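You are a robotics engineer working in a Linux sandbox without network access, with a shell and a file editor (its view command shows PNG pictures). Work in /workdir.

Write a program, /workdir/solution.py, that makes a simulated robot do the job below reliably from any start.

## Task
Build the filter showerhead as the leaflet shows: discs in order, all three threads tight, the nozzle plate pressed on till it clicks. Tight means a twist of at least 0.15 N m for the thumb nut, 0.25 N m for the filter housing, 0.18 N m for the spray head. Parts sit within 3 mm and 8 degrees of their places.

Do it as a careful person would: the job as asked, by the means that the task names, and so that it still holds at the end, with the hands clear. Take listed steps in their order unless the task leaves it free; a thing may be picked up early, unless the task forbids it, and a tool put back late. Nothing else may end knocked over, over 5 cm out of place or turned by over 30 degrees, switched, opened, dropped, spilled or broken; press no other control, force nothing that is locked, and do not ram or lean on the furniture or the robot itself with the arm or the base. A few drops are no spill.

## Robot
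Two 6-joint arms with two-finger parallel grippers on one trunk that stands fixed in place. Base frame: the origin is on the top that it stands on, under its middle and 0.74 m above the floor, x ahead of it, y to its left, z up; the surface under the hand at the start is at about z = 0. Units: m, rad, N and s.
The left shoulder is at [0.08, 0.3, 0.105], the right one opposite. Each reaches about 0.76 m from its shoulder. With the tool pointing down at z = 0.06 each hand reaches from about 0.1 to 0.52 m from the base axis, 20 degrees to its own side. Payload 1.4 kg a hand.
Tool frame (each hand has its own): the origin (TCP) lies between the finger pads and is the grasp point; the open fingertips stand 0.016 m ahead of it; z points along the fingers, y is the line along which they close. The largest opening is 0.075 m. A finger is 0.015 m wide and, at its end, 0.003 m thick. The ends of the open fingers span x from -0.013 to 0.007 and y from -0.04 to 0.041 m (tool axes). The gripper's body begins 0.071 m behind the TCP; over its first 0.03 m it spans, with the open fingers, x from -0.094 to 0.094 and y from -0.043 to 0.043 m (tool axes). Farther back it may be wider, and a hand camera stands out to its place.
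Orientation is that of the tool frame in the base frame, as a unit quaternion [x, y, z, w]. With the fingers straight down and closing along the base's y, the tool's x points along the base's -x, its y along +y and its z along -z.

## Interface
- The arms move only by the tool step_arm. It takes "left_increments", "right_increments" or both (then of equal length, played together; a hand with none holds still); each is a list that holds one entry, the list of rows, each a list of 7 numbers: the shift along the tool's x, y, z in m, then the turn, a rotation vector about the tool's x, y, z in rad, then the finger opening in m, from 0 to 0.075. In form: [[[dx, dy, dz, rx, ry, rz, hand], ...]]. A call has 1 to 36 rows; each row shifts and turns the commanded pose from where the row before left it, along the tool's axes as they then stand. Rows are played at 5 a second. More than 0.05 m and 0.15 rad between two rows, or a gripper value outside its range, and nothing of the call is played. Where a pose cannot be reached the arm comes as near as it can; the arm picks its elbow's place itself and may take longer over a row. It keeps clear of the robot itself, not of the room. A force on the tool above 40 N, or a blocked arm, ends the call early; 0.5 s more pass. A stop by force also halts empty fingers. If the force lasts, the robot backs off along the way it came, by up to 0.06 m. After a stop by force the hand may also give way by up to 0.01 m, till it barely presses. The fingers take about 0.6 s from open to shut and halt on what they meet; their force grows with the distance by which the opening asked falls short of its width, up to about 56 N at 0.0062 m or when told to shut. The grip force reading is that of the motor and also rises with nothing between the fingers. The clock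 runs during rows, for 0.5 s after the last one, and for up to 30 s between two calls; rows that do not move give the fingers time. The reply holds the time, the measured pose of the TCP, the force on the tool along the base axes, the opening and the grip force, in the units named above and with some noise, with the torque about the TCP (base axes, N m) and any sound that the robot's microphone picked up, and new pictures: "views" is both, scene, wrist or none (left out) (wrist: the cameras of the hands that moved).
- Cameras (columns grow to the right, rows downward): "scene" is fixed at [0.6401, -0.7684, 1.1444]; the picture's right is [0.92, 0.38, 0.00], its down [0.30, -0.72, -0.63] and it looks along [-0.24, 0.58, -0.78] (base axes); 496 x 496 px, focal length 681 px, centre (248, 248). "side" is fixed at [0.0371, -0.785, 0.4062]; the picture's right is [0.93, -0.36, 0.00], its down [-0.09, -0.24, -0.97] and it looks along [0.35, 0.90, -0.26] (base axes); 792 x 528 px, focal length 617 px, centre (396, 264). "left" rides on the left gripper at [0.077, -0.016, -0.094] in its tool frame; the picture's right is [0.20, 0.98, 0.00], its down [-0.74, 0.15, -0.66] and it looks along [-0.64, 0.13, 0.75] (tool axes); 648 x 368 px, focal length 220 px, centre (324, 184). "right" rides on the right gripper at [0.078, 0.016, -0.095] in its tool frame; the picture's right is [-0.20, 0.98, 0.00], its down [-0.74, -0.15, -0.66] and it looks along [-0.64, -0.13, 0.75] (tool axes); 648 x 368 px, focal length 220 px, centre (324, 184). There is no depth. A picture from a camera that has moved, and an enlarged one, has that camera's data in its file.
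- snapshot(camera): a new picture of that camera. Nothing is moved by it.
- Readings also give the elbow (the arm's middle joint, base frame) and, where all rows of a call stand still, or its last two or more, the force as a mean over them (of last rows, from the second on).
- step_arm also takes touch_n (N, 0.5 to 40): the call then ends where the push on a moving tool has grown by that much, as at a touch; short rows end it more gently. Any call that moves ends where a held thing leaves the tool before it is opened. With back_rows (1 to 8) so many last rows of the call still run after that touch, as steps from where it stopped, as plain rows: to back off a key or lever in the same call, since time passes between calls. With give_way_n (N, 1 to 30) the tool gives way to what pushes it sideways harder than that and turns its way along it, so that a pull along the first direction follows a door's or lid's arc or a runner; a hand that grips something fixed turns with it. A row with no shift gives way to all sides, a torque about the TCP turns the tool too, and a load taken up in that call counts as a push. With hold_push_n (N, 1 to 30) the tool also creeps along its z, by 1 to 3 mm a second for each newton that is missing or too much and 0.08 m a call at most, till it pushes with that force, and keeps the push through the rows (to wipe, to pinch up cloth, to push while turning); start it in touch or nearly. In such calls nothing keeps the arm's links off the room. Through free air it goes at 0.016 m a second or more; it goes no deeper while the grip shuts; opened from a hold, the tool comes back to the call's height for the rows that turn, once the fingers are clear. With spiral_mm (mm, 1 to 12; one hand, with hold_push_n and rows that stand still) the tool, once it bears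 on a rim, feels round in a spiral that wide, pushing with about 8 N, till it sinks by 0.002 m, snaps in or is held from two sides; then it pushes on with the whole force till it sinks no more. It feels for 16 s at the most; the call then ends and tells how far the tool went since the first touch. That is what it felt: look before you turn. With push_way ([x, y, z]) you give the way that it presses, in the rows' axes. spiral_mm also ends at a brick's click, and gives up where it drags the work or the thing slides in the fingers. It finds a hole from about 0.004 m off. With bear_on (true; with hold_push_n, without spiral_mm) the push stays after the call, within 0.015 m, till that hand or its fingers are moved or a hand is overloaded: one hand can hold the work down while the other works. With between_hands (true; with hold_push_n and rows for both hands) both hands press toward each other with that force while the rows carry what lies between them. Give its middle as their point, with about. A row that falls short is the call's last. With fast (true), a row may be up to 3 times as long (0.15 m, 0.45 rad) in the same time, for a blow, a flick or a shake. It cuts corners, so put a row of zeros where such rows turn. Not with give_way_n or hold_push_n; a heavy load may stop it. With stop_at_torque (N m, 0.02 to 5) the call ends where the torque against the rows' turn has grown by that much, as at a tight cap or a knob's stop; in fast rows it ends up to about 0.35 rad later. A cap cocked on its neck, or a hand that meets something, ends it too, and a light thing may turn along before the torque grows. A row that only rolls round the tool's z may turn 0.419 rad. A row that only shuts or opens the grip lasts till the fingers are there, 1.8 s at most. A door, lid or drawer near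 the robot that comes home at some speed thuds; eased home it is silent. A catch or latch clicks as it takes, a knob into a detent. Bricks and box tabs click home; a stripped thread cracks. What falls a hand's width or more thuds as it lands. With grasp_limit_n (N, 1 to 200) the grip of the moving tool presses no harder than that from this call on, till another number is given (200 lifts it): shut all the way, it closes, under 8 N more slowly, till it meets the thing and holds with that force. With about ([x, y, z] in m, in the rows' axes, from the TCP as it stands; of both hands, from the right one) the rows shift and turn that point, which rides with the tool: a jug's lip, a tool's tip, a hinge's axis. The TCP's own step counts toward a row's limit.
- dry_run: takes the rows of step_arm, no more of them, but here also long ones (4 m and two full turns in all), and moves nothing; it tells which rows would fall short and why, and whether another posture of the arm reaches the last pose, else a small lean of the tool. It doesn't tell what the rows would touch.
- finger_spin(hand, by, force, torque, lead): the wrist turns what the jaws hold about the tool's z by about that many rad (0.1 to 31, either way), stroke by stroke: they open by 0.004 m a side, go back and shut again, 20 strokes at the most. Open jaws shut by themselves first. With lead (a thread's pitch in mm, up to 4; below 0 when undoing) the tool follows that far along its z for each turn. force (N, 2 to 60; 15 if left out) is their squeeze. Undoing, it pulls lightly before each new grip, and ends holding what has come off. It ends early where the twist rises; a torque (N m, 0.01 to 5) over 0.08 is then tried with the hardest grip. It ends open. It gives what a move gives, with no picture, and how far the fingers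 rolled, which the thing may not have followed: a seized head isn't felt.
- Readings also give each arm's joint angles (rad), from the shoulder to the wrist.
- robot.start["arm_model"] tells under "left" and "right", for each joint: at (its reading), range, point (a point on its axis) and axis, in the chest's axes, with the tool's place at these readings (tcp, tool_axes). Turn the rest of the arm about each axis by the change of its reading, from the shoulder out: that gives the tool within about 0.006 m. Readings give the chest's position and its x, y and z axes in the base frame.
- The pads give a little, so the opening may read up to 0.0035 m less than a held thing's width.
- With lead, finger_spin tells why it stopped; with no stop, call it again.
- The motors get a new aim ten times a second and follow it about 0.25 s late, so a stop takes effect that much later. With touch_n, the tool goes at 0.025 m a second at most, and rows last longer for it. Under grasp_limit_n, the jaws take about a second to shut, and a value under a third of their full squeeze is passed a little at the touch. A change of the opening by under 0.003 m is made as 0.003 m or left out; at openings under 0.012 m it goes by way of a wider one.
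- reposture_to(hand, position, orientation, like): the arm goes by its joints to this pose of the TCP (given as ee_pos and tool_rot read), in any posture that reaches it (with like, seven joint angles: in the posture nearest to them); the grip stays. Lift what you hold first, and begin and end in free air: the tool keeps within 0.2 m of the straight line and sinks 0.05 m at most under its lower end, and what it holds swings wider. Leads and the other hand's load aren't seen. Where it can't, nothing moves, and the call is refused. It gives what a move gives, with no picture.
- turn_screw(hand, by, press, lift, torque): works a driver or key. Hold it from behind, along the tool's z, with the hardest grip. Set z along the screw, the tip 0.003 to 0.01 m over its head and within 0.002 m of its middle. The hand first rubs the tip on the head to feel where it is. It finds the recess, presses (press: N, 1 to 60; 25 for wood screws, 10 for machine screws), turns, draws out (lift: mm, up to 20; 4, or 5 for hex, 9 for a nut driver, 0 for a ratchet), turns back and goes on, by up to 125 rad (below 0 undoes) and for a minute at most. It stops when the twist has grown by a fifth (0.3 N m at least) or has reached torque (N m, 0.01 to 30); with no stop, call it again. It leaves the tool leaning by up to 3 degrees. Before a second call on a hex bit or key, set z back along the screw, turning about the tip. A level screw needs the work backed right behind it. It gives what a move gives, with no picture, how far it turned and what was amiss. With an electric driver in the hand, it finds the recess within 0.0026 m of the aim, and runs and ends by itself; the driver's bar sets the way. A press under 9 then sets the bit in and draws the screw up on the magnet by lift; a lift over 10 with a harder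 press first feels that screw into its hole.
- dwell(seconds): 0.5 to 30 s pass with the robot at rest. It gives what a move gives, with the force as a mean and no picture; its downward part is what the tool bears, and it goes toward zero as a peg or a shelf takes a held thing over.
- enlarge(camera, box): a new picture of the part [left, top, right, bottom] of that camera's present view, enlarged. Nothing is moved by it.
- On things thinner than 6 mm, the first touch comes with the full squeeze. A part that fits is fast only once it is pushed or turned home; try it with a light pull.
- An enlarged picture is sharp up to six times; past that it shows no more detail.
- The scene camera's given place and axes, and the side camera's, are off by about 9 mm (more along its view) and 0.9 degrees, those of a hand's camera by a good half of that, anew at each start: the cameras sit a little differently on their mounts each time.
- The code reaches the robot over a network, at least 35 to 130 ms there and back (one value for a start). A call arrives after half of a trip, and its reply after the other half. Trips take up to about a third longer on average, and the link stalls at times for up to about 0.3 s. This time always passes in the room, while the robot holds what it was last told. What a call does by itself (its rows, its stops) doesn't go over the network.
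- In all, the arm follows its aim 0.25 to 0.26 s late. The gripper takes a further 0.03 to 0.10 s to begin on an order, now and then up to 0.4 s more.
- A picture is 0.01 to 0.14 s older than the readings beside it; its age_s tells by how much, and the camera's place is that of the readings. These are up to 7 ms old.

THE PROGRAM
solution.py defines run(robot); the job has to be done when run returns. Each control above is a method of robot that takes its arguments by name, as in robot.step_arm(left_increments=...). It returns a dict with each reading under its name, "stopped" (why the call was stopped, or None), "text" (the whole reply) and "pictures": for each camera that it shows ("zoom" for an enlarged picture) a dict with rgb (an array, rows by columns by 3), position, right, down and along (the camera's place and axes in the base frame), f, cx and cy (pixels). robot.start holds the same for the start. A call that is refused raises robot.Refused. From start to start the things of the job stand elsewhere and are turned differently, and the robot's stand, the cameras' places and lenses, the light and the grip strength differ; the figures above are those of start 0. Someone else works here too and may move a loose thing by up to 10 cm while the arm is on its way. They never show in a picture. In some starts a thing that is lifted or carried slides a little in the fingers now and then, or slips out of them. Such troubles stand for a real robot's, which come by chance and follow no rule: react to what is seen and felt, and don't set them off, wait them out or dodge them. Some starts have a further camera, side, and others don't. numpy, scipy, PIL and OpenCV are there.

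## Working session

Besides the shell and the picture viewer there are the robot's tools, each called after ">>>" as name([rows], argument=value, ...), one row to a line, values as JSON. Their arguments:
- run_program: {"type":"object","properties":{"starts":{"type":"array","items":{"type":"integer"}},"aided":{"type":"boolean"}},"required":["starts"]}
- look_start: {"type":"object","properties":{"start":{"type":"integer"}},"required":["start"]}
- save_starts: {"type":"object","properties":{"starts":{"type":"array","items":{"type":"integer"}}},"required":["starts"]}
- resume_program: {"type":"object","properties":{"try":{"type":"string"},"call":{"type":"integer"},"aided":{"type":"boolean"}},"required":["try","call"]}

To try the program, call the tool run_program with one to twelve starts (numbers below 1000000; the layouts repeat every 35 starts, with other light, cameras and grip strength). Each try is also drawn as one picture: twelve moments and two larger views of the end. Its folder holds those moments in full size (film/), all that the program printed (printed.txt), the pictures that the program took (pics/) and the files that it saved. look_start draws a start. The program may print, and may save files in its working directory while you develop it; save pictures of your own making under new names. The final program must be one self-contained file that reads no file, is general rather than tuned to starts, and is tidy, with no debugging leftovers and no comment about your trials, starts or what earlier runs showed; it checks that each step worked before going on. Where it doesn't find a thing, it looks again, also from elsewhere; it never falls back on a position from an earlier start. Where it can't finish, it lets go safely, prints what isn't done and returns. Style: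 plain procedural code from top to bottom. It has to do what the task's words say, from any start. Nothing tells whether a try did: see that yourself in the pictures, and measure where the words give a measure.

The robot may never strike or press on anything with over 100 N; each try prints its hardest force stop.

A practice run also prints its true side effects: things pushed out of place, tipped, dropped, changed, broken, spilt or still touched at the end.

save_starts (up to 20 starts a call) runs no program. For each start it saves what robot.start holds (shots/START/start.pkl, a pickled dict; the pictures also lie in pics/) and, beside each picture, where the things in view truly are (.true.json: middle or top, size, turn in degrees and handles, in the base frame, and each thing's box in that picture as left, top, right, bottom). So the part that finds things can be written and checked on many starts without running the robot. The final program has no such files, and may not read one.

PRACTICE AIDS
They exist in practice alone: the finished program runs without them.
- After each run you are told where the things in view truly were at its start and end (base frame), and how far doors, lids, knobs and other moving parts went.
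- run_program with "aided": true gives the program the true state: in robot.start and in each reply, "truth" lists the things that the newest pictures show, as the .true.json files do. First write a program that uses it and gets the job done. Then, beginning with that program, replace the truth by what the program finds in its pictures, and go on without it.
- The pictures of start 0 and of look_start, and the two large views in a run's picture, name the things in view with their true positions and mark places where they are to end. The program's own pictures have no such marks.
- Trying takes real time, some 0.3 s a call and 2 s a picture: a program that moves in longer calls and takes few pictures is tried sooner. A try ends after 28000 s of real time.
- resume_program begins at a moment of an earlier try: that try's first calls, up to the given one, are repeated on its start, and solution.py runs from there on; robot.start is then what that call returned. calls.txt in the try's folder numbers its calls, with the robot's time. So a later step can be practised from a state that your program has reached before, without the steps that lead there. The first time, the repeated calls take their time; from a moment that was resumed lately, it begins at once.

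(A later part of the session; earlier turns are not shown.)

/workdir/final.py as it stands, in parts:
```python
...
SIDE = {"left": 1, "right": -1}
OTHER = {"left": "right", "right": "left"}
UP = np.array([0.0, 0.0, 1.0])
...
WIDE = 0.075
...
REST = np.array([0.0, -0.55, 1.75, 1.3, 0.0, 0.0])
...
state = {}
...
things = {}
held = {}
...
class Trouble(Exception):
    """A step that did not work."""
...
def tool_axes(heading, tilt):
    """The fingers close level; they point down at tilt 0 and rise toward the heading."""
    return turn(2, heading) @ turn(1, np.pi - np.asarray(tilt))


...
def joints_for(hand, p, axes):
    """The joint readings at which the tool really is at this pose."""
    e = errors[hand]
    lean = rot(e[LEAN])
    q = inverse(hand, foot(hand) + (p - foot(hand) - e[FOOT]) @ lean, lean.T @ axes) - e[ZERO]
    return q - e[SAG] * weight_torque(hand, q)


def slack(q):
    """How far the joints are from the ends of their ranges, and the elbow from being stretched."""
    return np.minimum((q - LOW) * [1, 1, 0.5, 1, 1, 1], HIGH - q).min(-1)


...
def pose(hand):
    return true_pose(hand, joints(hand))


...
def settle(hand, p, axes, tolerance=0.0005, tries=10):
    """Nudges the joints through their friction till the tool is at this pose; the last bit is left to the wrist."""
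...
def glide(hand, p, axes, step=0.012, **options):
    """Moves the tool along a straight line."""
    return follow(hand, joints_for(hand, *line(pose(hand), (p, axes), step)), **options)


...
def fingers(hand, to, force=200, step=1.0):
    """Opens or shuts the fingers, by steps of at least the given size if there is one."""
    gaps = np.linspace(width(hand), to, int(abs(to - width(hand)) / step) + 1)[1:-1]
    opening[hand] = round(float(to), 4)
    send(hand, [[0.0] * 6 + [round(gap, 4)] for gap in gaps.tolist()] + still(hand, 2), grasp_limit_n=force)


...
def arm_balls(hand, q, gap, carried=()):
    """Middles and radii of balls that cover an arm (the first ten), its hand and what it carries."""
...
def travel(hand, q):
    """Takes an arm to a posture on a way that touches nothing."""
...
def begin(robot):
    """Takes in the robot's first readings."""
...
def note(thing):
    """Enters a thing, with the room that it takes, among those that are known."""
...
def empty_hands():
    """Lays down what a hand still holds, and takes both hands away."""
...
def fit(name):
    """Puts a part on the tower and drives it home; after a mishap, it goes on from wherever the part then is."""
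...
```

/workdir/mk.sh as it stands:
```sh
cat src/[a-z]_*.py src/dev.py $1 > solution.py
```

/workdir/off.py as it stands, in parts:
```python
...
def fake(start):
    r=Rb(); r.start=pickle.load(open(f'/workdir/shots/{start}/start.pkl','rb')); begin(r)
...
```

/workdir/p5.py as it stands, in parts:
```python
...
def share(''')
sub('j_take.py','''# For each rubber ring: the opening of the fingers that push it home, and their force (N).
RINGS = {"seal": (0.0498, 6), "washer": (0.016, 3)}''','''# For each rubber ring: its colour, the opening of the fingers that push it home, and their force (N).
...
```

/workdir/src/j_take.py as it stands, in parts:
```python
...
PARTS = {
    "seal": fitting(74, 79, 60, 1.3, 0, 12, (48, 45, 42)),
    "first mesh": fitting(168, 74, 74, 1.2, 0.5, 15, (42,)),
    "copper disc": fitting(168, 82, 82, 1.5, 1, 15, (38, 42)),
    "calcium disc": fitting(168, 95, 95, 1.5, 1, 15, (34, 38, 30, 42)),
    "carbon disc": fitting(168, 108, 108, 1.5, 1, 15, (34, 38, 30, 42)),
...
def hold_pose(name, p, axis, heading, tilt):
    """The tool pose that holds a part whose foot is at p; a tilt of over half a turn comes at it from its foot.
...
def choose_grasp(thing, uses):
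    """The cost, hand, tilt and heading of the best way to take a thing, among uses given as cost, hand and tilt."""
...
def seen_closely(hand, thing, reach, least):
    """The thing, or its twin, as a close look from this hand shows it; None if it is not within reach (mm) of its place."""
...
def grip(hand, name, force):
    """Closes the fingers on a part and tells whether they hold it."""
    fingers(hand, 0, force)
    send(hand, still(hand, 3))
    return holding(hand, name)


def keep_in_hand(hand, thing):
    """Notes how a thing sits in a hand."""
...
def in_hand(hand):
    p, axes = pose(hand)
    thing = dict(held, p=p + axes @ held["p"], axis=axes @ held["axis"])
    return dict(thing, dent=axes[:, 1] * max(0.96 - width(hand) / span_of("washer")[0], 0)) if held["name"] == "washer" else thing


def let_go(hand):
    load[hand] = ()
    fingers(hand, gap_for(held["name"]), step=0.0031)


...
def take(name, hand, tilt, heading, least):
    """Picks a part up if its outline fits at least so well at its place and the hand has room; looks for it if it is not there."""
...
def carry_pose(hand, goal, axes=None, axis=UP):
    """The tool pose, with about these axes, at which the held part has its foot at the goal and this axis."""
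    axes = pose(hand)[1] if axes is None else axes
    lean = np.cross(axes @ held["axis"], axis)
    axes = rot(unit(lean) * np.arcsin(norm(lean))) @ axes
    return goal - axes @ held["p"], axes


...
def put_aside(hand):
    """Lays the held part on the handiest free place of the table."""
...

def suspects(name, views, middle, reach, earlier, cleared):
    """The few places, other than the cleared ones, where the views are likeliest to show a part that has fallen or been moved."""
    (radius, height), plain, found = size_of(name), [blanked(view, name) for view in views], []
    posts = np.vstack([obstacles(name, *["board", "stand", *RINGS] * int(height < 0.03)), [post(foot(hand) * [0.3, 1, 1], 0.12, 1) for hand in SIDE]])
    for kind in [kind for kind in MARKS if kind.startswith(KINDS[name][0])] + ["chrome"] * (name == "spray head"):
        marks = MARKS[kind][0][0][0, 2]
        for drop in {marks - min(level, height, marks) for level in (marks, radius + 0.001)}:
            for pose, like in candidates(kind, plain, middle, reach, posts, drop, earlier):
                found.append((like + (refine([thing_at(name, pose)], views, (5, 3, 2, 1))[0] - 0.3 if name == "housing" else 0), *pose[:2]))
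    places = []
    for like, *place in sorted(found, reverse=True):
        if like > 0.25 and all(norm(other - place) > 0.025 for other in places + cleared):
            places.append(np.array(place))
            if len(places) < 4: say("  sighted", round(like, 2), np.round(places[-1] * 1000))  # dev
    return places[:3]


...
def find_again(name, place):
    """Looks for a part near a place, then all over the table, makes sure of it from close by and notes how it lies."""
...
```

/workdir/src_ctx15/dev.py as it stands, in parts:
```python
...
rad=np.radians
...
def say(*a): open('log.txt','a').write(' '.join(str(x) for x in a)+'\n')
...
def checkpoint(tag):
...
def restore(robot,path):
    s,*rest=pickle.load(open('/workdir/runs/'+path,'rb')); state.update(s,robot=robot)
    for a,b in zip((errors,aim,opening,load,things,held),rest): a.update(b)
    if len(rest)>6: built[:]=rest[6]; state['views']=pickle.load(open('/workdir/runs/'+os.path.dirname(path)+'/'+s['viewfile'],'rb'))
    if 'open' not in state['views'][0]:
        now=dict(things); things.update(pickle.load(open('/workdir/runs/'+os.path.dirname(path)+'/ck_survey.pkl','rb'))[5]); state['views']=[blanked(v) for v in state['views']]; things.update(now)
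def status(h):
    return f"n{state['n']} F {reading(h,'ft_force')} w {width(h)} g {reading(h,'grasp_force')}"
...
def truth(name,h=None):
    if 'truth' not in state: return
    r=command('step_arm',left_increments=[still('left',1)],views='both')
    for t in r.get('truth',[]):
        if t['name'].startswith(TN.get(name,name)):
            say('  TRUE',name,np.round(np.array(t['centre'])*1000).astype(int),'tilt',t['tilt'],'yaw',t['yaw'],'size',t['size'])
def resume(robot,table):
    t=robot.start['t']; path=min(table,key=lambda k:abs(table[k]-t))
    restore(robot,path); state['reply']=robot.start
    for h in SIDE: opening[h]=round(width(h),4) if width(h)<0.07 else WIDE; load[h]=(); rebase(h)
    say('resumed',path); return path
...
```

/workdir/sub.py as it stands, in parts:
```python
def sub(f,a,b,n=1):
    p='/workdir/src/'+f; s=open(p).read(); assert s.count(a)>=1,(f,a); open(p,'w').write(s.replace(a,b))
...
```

```bash
cd /workdir && cat e55.py; sed -n 1010,1026p runs/084_start1052/calls.txt; cat > e70.py <<'E'


def run(robot):
    begin(robot); resume(robot,{'084_start1052/ck_thumb_nut.pkl':0})
    try:
        empty_hands()
        find_again('housing',np.array([0.381,0.085,0]))
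        fit('housing'); say('DONE')
    except Trouble as t: print('stopped',t)
    empty_hands()
E
sh mk.sh e70.py
```

```text
def recover(name):
    for hand in SIDE:
        if len(load[hand]): note(dict(things[name], p=in_hand(hand)["p"] * [1, 1, 0]))
    empty_hands(); truth(name)
    if not find_again(name,things[name]['p']): raise Missing('not found')
def carry(name):
    hand,tilt=fetch(name); heading=best_at_tower(hand,name,tilt)[1]
    p,axes=carry_pose(hand,tower_at(0),tool_axes(heading,tilt))
    travel(hand,joints_for(hand,p+clear_height(name)*UP,axes)); return hand
def assemble():
    rs=np.random.RandomState(int(abs(things['housing']['p'][0])*1e6))
    for name in LIST:
        state['drop_in']=int(rs.choice([4,5,6,12,18,24]))
        try:
            for k in range(4):
                try:
                    hand=carry(name)
                    if state['drop_in'] is not None: state['drop_in']=0; send(hand,still(hand,3))
                    truth(name); put_aside(hand); travel(hand,REST); truth(name); break
                except Missing: raise
                except Trouble as t:
                    say('TROUBLE',t)
                    if 'neither' in str(t): raise
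                    recover(name)
        except Trouble as t:
            say('TROUBLE FINAL',t); print(name,t)
            for h in SIDE:
                if len(load[h]): let_go(h)
        checkpoint(name+str(state['n']))
LIST=['flow limiter','spray head','thumb nut','washer','first mesh','nozzle plate','flow limiter','spray head','seal','copper disc']
1010 1635.6 s step_arm
1011 1636.8 s step_arm
1012 1638.8 s step_arm
1013 1641.5 s step_arm
1014 1642.3 s reposture_to
1015 1643.1 s reposture_to
1016 1643.9 s step_arm
1017 1649.5 s step_arm
1018 1652.3 s step_arm
1019 1656.0 s step_arm
1020 1656.1 s enlarge
1021 1659.8 s step_arm
1022 1659.9 s enlarge
1023 1662.7 s step_arm
1024 1667.8 s step_arm
1025 1668.0 s enlarge
1026 1671.7 s step_arm
```

>>> resume_program(try="084_start1052", call=1018, aided=true)

```text
start 1052: the program crashed; ended at 1652 s after 0 calls; force stops 0; side effects: none; picture: runs/085_start1052/film.png
truly, at the start (base frame, m): housing seal middle [0.34, -0.215, 0.02], turned -90.0 degrees; mesh screen middle [0.306, 0.05, 0.004], turned -8.0 degrees; copper filter disc middle [0.174, 0.219, 0.007], turned 117.0 degrees; calcium filter disc middle [0.514, -0.141, 0.007], turned -2.0 degrees; carbon filter disc middle [0.393, 0.057, 0.007], turned -52.0 degrees; clay filter disc middle [0.225, 0.084, 0.007], turned -126.0 degrees; zeolite filter disc middle [0.443, 0.291, 0.007], turned -33.0 degrees; mesh screen middle [0.505, -0.015, 0.004], turned 82.0 degrees; flow limiter middle [0.457, -0.177, 0.01], turned 42.0 degrees; rubber washer middle [0.34, -0.28, 0.02], turned -90.0 degrees; thumb nut middle [0.44, 0.129, 0.007], turned -9.0 degrees; filter housing middle [0.554, -0.393, 0.029], turned -13.0 degrees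; spray head middle [0.293, -0.123, 0.031], turned -63.0 degrees; nozzle plate middle [0.334, -0.477, 0.007], turned -164.0 degrees; leaflet middle [0.672, 0.128, 0.133], turned -90.0 degrees
truly, at the end (base frame, m): housing seal middle [0.411, -0.051, 0.063], turned -81.0 degrees; mesh screen middle [0.409, -0.05, 0.151], turned -151.0 degrees; copper filter disc middle [0.411, -0.05, 0.089], turned -26.0 degrees; calcium filter disc middle [0.41, -0.05, 0.101], turned 8.0 degrees; carbon filter disc middle [0.41, -0.05, 0.114], turned -103.0 degrees; clay filter disc middle [0.41, -0.05, 0.127], turned -166.0 degrees; zeolite filter disc middle [0.409, -0.05, 0.14], turned 158.0 degrees; mesh screen middle [0.411, -0.05, 0.078], turned 18.0 degrees; flow limiter middle [0.457, -0.177, 0.01], turned 42.0 degrees; rubber washer middle [0.34, -0.28, 0.02], turned -90.0 degrees; thumb nut middle [0.41, -0.05, 0.161], turned -90.0 degrees; filter housing middle [0.548, 0.174, 0.053], turned 46.0 degrees; spray head middle [0.293, -0.123, 0.031], turned -63.0 degrees; nozzle plate middle [0.334, -0.477, 0.007], turned -164.0 degrees
Traceback (most recent call last):
  File "solution.py", line 2179, in run
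    begin(robot); resume(robot,{'084_start1052/ck_thumb_nut.pkl':0})
    ~~~~~^^^^^^^
  File "solution.py", line 508, in begin
    picture = robot.start["pictures"][hand]
              ~~~~~~~~~~~~~~~~~~~~~~~^^^^^^
KeyError: 'left'
```

```bash
cd /workdir && sed -i 's/begin(robot); resume/resume/' e70.py && sh mk.sh e70.py
```

```text
(no output)
```

>>> resume_program(try="084_start1052", call=1018, aided=true)

```text
start 1052: the program ran to its end; ended at 2133 s after 233 calls; force stops 0; side effects: none; picture: runs/086_start1052/film.png
truly, at the start (base frame, m): housing seal middle [0.34, -0.215, 0.02], turned -90.0 degrees; mesh screen middle [0.306, 0.05, 0.004], turned -8.0 degrees; copper filter disc middle [0.174, 0.219, 0.007], turned 117.0 degrees; calcium filter disc middle [0.514, -0.141, 0.007], turned -2.0 degrees; carbon filter disc middle [0.393, 0.057, 0.007], turned -52.0 degrees; clay filter disc middle [0.225, 0.084, 0.007], turned -126.0 degrees; zeolite filter disc middle [0.443, 0.291, 0.007], turned -33.0 degrees; mesh screen middle [0.505, -0.015, 0.004], turned 82.0 degrees; flow limiter middle [0.457, -0.177, 0.01], turned 42.0 degrees; rubber washer middle [0.34, -0.28, 0.02], turned -90.0 degrees; thumb nut middle [0.44, 0.129, 0.007], turned -9.0 degrees; filter housing middle [0.554, -0.393, 0.029], turned -13.0 degrees; spray head middle [0.293, -0.123, 0.031], turned -63.0 degrees; nozzle plate middle [0.334, -0.477, 0.007], turned -164.0 degrees; leaflet middle [0.672, 0.128, 0.133], turned -90.0 degrees
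truly, at the end (base frame, m): housing seal middle [0.411, -0.051, 0.063], turned -81.0 degrees; mesh screen middle [0.409, -0.05, 0.151], turned -151.0 degrees; copper filter disc middle [0.411, -0.05, 0.088], turned -26.0 degrees; calcium filter disc middle [0.41, -0.05, 0.101], turned 8.0 degrees; carbon filter disc middle [0.41, -0.05, 0.114], turned -103.0 degrees; clay filter disc middle [0.41, -0.05, 0.127], turned -166.0 degrees; zeolite filter disc middle [0.409, -0.05, 0.14], turned 158.0 degrees; mesh screen middle [0.411, -0.05, 0.078], turned 18.0 degrees; flow limiter middle [0.457, -0.177, 0.01], turned 42.0 degrees; rubber washer middle [0.34, -0.28, 0.02], turned -90.0 degrees; thumb nut middle [0.41, -0.05, 0.161], turned -90.0 degrees; filter housing middle [0.41, -0.05, 0.131], turned 6.0 degrees; spray head middle [0.293, -0.123, 0.031], turned -63.0 degrees; nozzle plate middle [0.334, -0.477, 0.007], turned -164.0 degrees
```

```bash
cd /workdir && cut -c1-140 runs/086_start1052/log.txt | head -34; grep -A70 "checkpoint spray head" runs/080_start32/log.txt | cut -c1-140 | head -40; ls runs/080_start32/views | tail -30 | tr '\n' ' '
```

```text
resumed 084_start1052/ck_thumb_nut.pkl
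  sighted 0.7 [502. 125.]
  sighted 0.67 [464.  44.]
  sighted 0.55 [460.  17.]
  found 0.25 [522.  96.  30.] [-0.01  1.    0.01]
  found 0.22 [496.  24.  31.] [-0.03 -1.    0.02]
  found 0.2 [431.   2.  53.] [ 0.4  -0.65 -0.64]
  found 0.16 [391.  72.  50.] [-0.04 -0.94  0.35]
  sighted 0.51 [541. 123.]
  sighted 0.5 [544. 172.]
  sighted 0.49 [535. 207.]
  found 0.25 [570. 106.  60.] [ 0.43  0.64 -0.64]
  found 0.53 [553. 168.  53.] [-0.76 -0.1  -0.65]
housing None inf shift (np.float64(0.5920057115820951), 'left')
  take [-80.  -6.] [603. 174.  95.] [-0.76 -0.1  -0.65]
  look 1040 housing 0.58 [-1.7  0.3 -0.8] [-0.77 -0.11 -0.63]
  look 1043 housing 0.57 [1.4 0.9 0.1] [-0.77 -0.1  -0.63]
  at [-0.2  0.  -0.3]
  grip n1052 F [-0.2  0.   1.6] w 0.057 g 59.4
housing right 0.11 shift (inf,)
  take [  66. -180.] [286.  60.  29.] [-1.  0.  0.]
  look 1070 housing 0.63 [0.  0.9 0.2] [-1.  0.  0.]
  look 1073 housing 0.65 [ 0.5 -0.4  2.5] [-1.    0.   -0.01]
  at [-0.6  0.5  0.3]
  grip n1080 F [0.2 0.6 1.8] w 0.0565 g 59.8
  tower 1087 right 0.48 [ -0.   -0.5 161.7] [ 0.1 -0.1] [-0.3  0.2  0.1]
  tower 1088 left 0.59 [ -0.5   0.4 162.8] [-1.3  1.4] [-0.8 -0.8  0. ]
  off [ 0.2 -0.4 -0.6] [ 0. -0.]
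  sunk [ -1.6  -1.2 149.4] n1094 F [-0.1 -0.2  0.2] w 0.0565 g 60.3
  landed [-0.6 -0.3 71.4] n1103 F [-3.7 -2.9  6.6] w 0.0565 g 59.9
  screw right [ 60.  36. 106.   6.]
  stroke 7.0 0.05 70.7 69.9 0.0565
  stroke 7.0 0.05 70.3 69.7 0.0575
  stroke 7.0 -0.01 69.8 68.6 0.0568
== checkpoint spray head call 1254 t 2007.6 cpu 127 MB 511 wall 15906
nozzle plate None inf shift (np.float64(0.011478364865543208), 'right')
  take [30. 18.] [ 535. -156.    0.] [0. 0. 1.]
  look 1257 nozzle plate 0.93 [-1.3  1.6  0.1] [0. 0. 1.]
  look 1259 nozzle plate 0.94 [ 0.1  0.4 -0.2] [0. 0. 1.]
  at [-0.3  0.3  0.3]
  grip n1267 F [-0.5  0.2  0.9] w 0.0568 g 14.7
STOP 1269 stopped in row 12 (right hand): the held thing left the tool; the commanded pose is now the measured one
  TEXT 1269 heard: thud
TROUBLE the nozzle plate slipped out of the fingers
  TRUE nozzle plate [ 718 -432   32] tilt 180 yaw -66.0 size [0.058, 0.058, 0.013]
  found 0.06 [ 562. -305.    6.] [0. 0. 1.]
  sighted 0.45 [ 718. -434.]
  sighted 0.35 [562. 506.]
  sighted 0.33 [562. 157.]
  found 0.31 [ 719. -435.   25.] [0.21 0.   0.98]
  found 0.43 [582. 519.  29.] [ 0.03 -0.99  0.1 ]
nozzle plate None inf shift (inf, None)
TROUBLE neither hand can take the nozzle plate
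  TRUE nozzle plate [ 718 -432   32] tilt 180 yaw -66.0 size [0.058, 0.058, 0.013]
  sighted 0.53 [705. 630.]
  sighted 0.38 [567. 515.]
  sighted 0.26 [618. 532.]
  found 0.1 [730. 615.  21.] [ 0.46 -0.25  0.85]
  found 0.25 [572. 491.  14.] [0.26 0.06 0.96]
  found 0.28 [587. 521.  29.] [-0.02  1.    0.02]
  found 0.2 [567. 507.  28.] [-0.66  0.47  0.59]
  sighted 0.53 [ 714. -438.]
  sighted 0.37 [679. 547.]
  sighted 0.35 [557. 188.]
  found 0.27 [ 725. -430.   24.] [ 0.1  -0.18  0.98]
  found 0.39 [674. 534.  31.] [ 0.24 -0.97  0.01]
  found 0.42 [552. 220.  28.] [0.8  0.02 0.6 ]
nozzle plate left 0.26 shift (inf,)
  take [90.  0.] [547. 219.  24.] [0.8  0.02 0.6 ]
  look 1406 nozzle plate 0.29 [ 1.3 -2.8 -5. ] [0.76 0.02 0.65]
  sighted 0.45 [559. 127.]
  sighted 0.39 [558. 158.]
  sighted 0.29 [554. 327.]
  found 0.26 [563. 153.  27.] [0.81 0.03 0.58]
1773_00_again.pkl 1773_01_again.pkl 1778_00_again.pkl 1778_01_again.pkl 1781_look.pkl 1793_00_again.pkl 1793_01_again.pkl 1798_00_again.pkl 1798_01_again.pkl 1801_look.pkl 1813_00_again.pkl 1813_01_again.pkl 1818_00_again.pkl 1818_01_again.pkl 1823_00_again.pkl 1823_01_again.pkl 1862_00_again.pkl 1862_01_again.pkl 1867_00_again.pkl 1867_01_again.pkl 1872_00_again.pkl 1872_01_again.pkl 1912_00_again.pkl 1912_01_again.pkl 1917_00_again.pkl 1917_01_again.pkl 1922_00_again.pkl 1922_01_again.pkl 1961_00_again.pkl 1961_01_again.pkl 
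```

```bash
cd /workdir && cat > ed.py <<'E'
from sub import *
sub('j_take.py','''def suspects(''','''def hand_over(giver):
    """Passes a part that is held from its foot to the other hand, which takes it crosswise from its top, high over the table."""
    taker, name = OTHER[giver], held["name"]
    across = tool_axes(SIDE[taker] * np.pi / 2, np.pi / 2)
    travel(giver, joints_for(giver, *carry_pose(giver, np.array([0.3, 0, 0.42]), across, across[:, 2])))
    thing = in_hand(giver)
    fingers(taker, WIDE)
    travel(taker, joints_for(taker, *hold_pose(name, thing["p"] + 0.08 * thing["axis"], thing["axis"], np.pi / 2, 0)))
    for short, reach in ((0.03, 15), (0, 5)):
        thing = seen_closely(taker, dict(thing, play=(0, 0, 0.1)), reach, 0.4)
        if not thing:
            glide(taker, pose(taker)[0] + 0.05 * across[:, 2], pose(taker)[1])
            raise Trouble(f"the {name} is not seen in the fingers")
        settle(taker, *hold_pose(name, thing["p"] + short * thing["axis"], thing["axis"], np.pi / 2, 0), 0.001, 4)
    keeper = taker if grip(taker, name, PARTS[name]["grip"]) else giver
    let_go(OTHER[keeper])
    keep_in_hand(keeper, thing)
    p, axes = pose(OTHER[keeper])
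    glide(OTHER[keeper], p - 0.08 * axes[:, 2], axes)
    travel(OTHER[keeper], REST)
    return keeper


def suspects(''')
E
python ed.py; cat > e71.py <<'E'


def run(robot):
    resume(robot,{'084_start1050/ck_survey.pkl':0}); name='nozzle plate'
    try:
        for k in range(2):
            t=things[name]; note(dict(t,p=t['p']+0.0125*UP,axis=-UP))
            cost,hand,tilt,heading=choose_grasp(things[name],[(0.1*i,h,rad(a)) for h in SIDE for i,a in enumerate((181,190,200,210,220))])
            say(cost,hand,np.degrees([tilt,heading]))
            take(name,hand,tilt,heading,0.3); truth(name)
            keeper=hand_over(hand); say('keeper',keeper,status(keeper)); truth(name)
            put_aside(keeper); travel(keeper,REST); truth(name)
            find_again(name,things[name]['p'])
            checkpoint(f'flip{k}')
    except Trouble as t: print('stopped',t)
E
sh mk.sh e71.py; grep "checkpoint survey" runs/084_start1050/log.txt; cat > t.py <<'E'
from off import *
fake(0); restore(state['robot'],'084_start1050/ck_survey.pkl'); name='nozzle plate'
for giver in SIDE:
  for tilt in (181,200,220):
    taker=OTHER[giver]; p,axes=hold_pose(name,np.array([.3,0,.0125]),-UP,0.,rad(tilt)); held.update(p=(np.array([.3,0,.0125])-p)@axes,axis=-UP@axes)
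    across = tool_axes(SIDE[taker] * np.pi / 2, np.pi / 2); P=np.array([0.3, 0, 0.42])
    q=joints_for(giver, *carry_pose(giver, P, across, across[:, 2])); print(giver,tilt,q.round(2),slack(q).round(2))
    for s in (0.08,0): q2=joints_for(taker,*hold_pose(name,P+s*across[:,2],across[:,2],np.pi/2,0)); print('  ',q2.round(2),slack(q2).round(2))
    a,ra=arm_balls(giver,q,0.057); b,rb=arm_balls(taker,q2,0.075); print('  gap',(cdist(a,b)-ra[:,None]-rb).min().round(3))
E
python t.py
```

```text
== checkpoint survey call 66 t 157.3 cpu 95 MB 535 wall 33320
left 181 [-0.42 -0.17  1.61  0.13  1.18 -0.05] 0.35
   [ 0.11 -0.24  1.8  -0.09 -1.49  1.57] 0.05
   [ 0.38 -0.17  1.75 -0.13 -1.22  1.58] 0.32
  gap 0.021
left 200 [-0.41 -0.17  2.04 -0.98  1.07 -0.67] 0.46
   [ 0.11 -0.24  1.8  -0.09 -1.49  1.57] 0.05
   [ 0.38 -0.17  1.75 -0.13 -1.22  1.58] 0.32
  gap 0.022
left 220 [-0.46 -0.    2.2  -1.66  0.79 -0.91] -0.12
   [ 0.11 -0.24  1.8  -0.09 -1.49  1.57] 0.05
   [ 0.38 -0.17  1.75 -0.13 -1.22  1.58] 0.32
  gap 0.025
right 181 [ 0.48 -0.27  1.65  0.03 -1.12  0.05] 0.41
   [-0.1  -0.13  1.75  0.03  1.51 -1.56] 0.03
   [-0.34 -0.07  1.69 -0.01  1.26 -1.58] 0.27
  gap 0.021
right 200 [ 0.46 -0.3   2.09 -1.03 -1.02  0.62] 0.51
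   [-0.1  -0.13  1.75  0.03  1.51 -1.56] 0.03
   [-0.34 -0.07  1.69 -0.01  1.26 -1.58] 0.27
  gap 0.022
right 220 [ 0.51 -0.13  2.29 -1.73 -0.75  0.86] -0.19
   [-0.1  -0.13  1.75  0.03  1.51 -1.56] 0.03
   [-0.34 -0.07  1.69 -0.01  1.26 -1.58] 0.27
  gap 0.025
```

```bash
cd /workdir && ls && wc -l src/*.py && cat mk.sh && cat e71.py
```

```text
A.lst
B.lst
T0.pkl
W.pkl
a.txt
a1.py
a10.py
a2.py
a3.py
a4.py
a5.py
a6.py
a7.py
a8.py
a9.py
all0.pkl
b.txt
cal1.py
cal2.py
cal3.py
cal4.py
cb.py
dr.py
e1.py
e10.py
e11.py
e12.py
e13.py
e14.py
e15.py
e16.py
e17.py
e18.py
e19.py
e2.py
e20.py
e21.py
e22.py
e23.py
e24.py
e25.py
e26.py
e27.py
e28.py
e29.py
e3.py
e30.py
e4.py
e5.py
e50.py
e51.py
e52.py
e53.py
e54.py
e55.py
e6.py
e60.py
e61.py
e7.py
e70.py
e71.py
e8.py
e9.py
ed.py
ed1.py
ed2.py
ed3.py
ed4.py
err0.pkl
err13.pkl
err20.pkl
err8.pkl
explib.py
f1.txt
f2.txt
f3.txt
feas.py
final.py
fine0.pkl
fine12.pkl
fine13.pkl
fine16.pkl
fine20.pkl
fine24.pkl
fine29.pkl
fine3.pkl
fine30.pkl
fine33.pkl
fine6.pkl
fine8.pkl
geo1.py
id0.pkl
id0b.pkl
id12.pkl
id13.pkl
id16.pkl
id20.pkl
id24.pkl
id29.pkl
id3.pkl
id30.pkl
id33.pkl
id6.pkl
id8.pkl
id_tmp.pkl
kin.py
lib0.py
log.txt
m.png
m_s.png
m_w.png
mem.py
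mk.sh
mkfinal.py
mkres.py
mon.txt
off.py
p1.py
p2.py
p3.py
p4.py
p5.py
pics
plan.py
res.py
ringx.py
rough.pkl
runs
shots
solution.py
src
src_ctx11
src_ctx12
src_ctx13
src_ctx14
src_ctx15
src_ctx5
src_ctx6
src_ctx7
src_ctx9
start0
sub.py
summ.py
t.py
t1.py
t_a.py
t_abs.py
t_align.py
t_b.py
t_c.py
t_col.py
t_dent.py
t_ext.py
t_ext2.py
t_ext3.py
t_f.py
t_far.py
t_g.py
t_h.py
t_i.py
t_j.py
t_k.py
t_l.py
t_m.py
t_n.py
t_o.py
t_p.py
t_q.py
t_reach.py
t_ring.py
t_ring2.py
t_s.py
t_seal.py
t_t.py
t_u.py
t_v.py
t_w.py
t_x.py
t_y.py
t_z.py
tf.py
tools.py
tops.pkl
tr.py
vis.py
why.py
x0.py
x1.py
x2.py
x3.py
   196 src/a_arm.py
   118 src/b_move.py
   133 src/c_plan.py
    63 src/d_see.py
    55 src/dev.py
   139 src/e_match.py
   107 src/f_colour.py
   122 src/g_calib.py
   118 src/h_find.py
   246 src/i_parts.py
   442 src/j_take.py
   349 src/k_fit.py
   110 src/l_run.py
  2198 total
cat src/[a-z]_*.py src/dev.py $1 > solution.py


def run(robot):
    resume(robot,{'084_start1050/ck_survey.pkl':0}); name='nozzle plate'
    try:
        for k in range(2):
            t=things[name]; note(dict(t,p=t['p']+0.0125*UP,axis=-UP))
            cost,hand,tilt,heading=choose_grasp(things[name],[(0.1*i,h,rad(a)) for h in SIDE for i,a in enumerate((181,190,200,210,220))])
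            say(cost,hand,np.degrees([tilt,heading]))
            take(name,hand,tilt,heading,0.3); truth(name)
            keeper=hand_over(hand); say('keeper',keeper,status(keeper)); truth(name)
            put_aside(keeper); travel(keeper,REST); truth(name)
            find_again(name,things[name]['p'])
            checkpoint(f'flip{k}')
    except Trouble as t: print('stopped',t)
```

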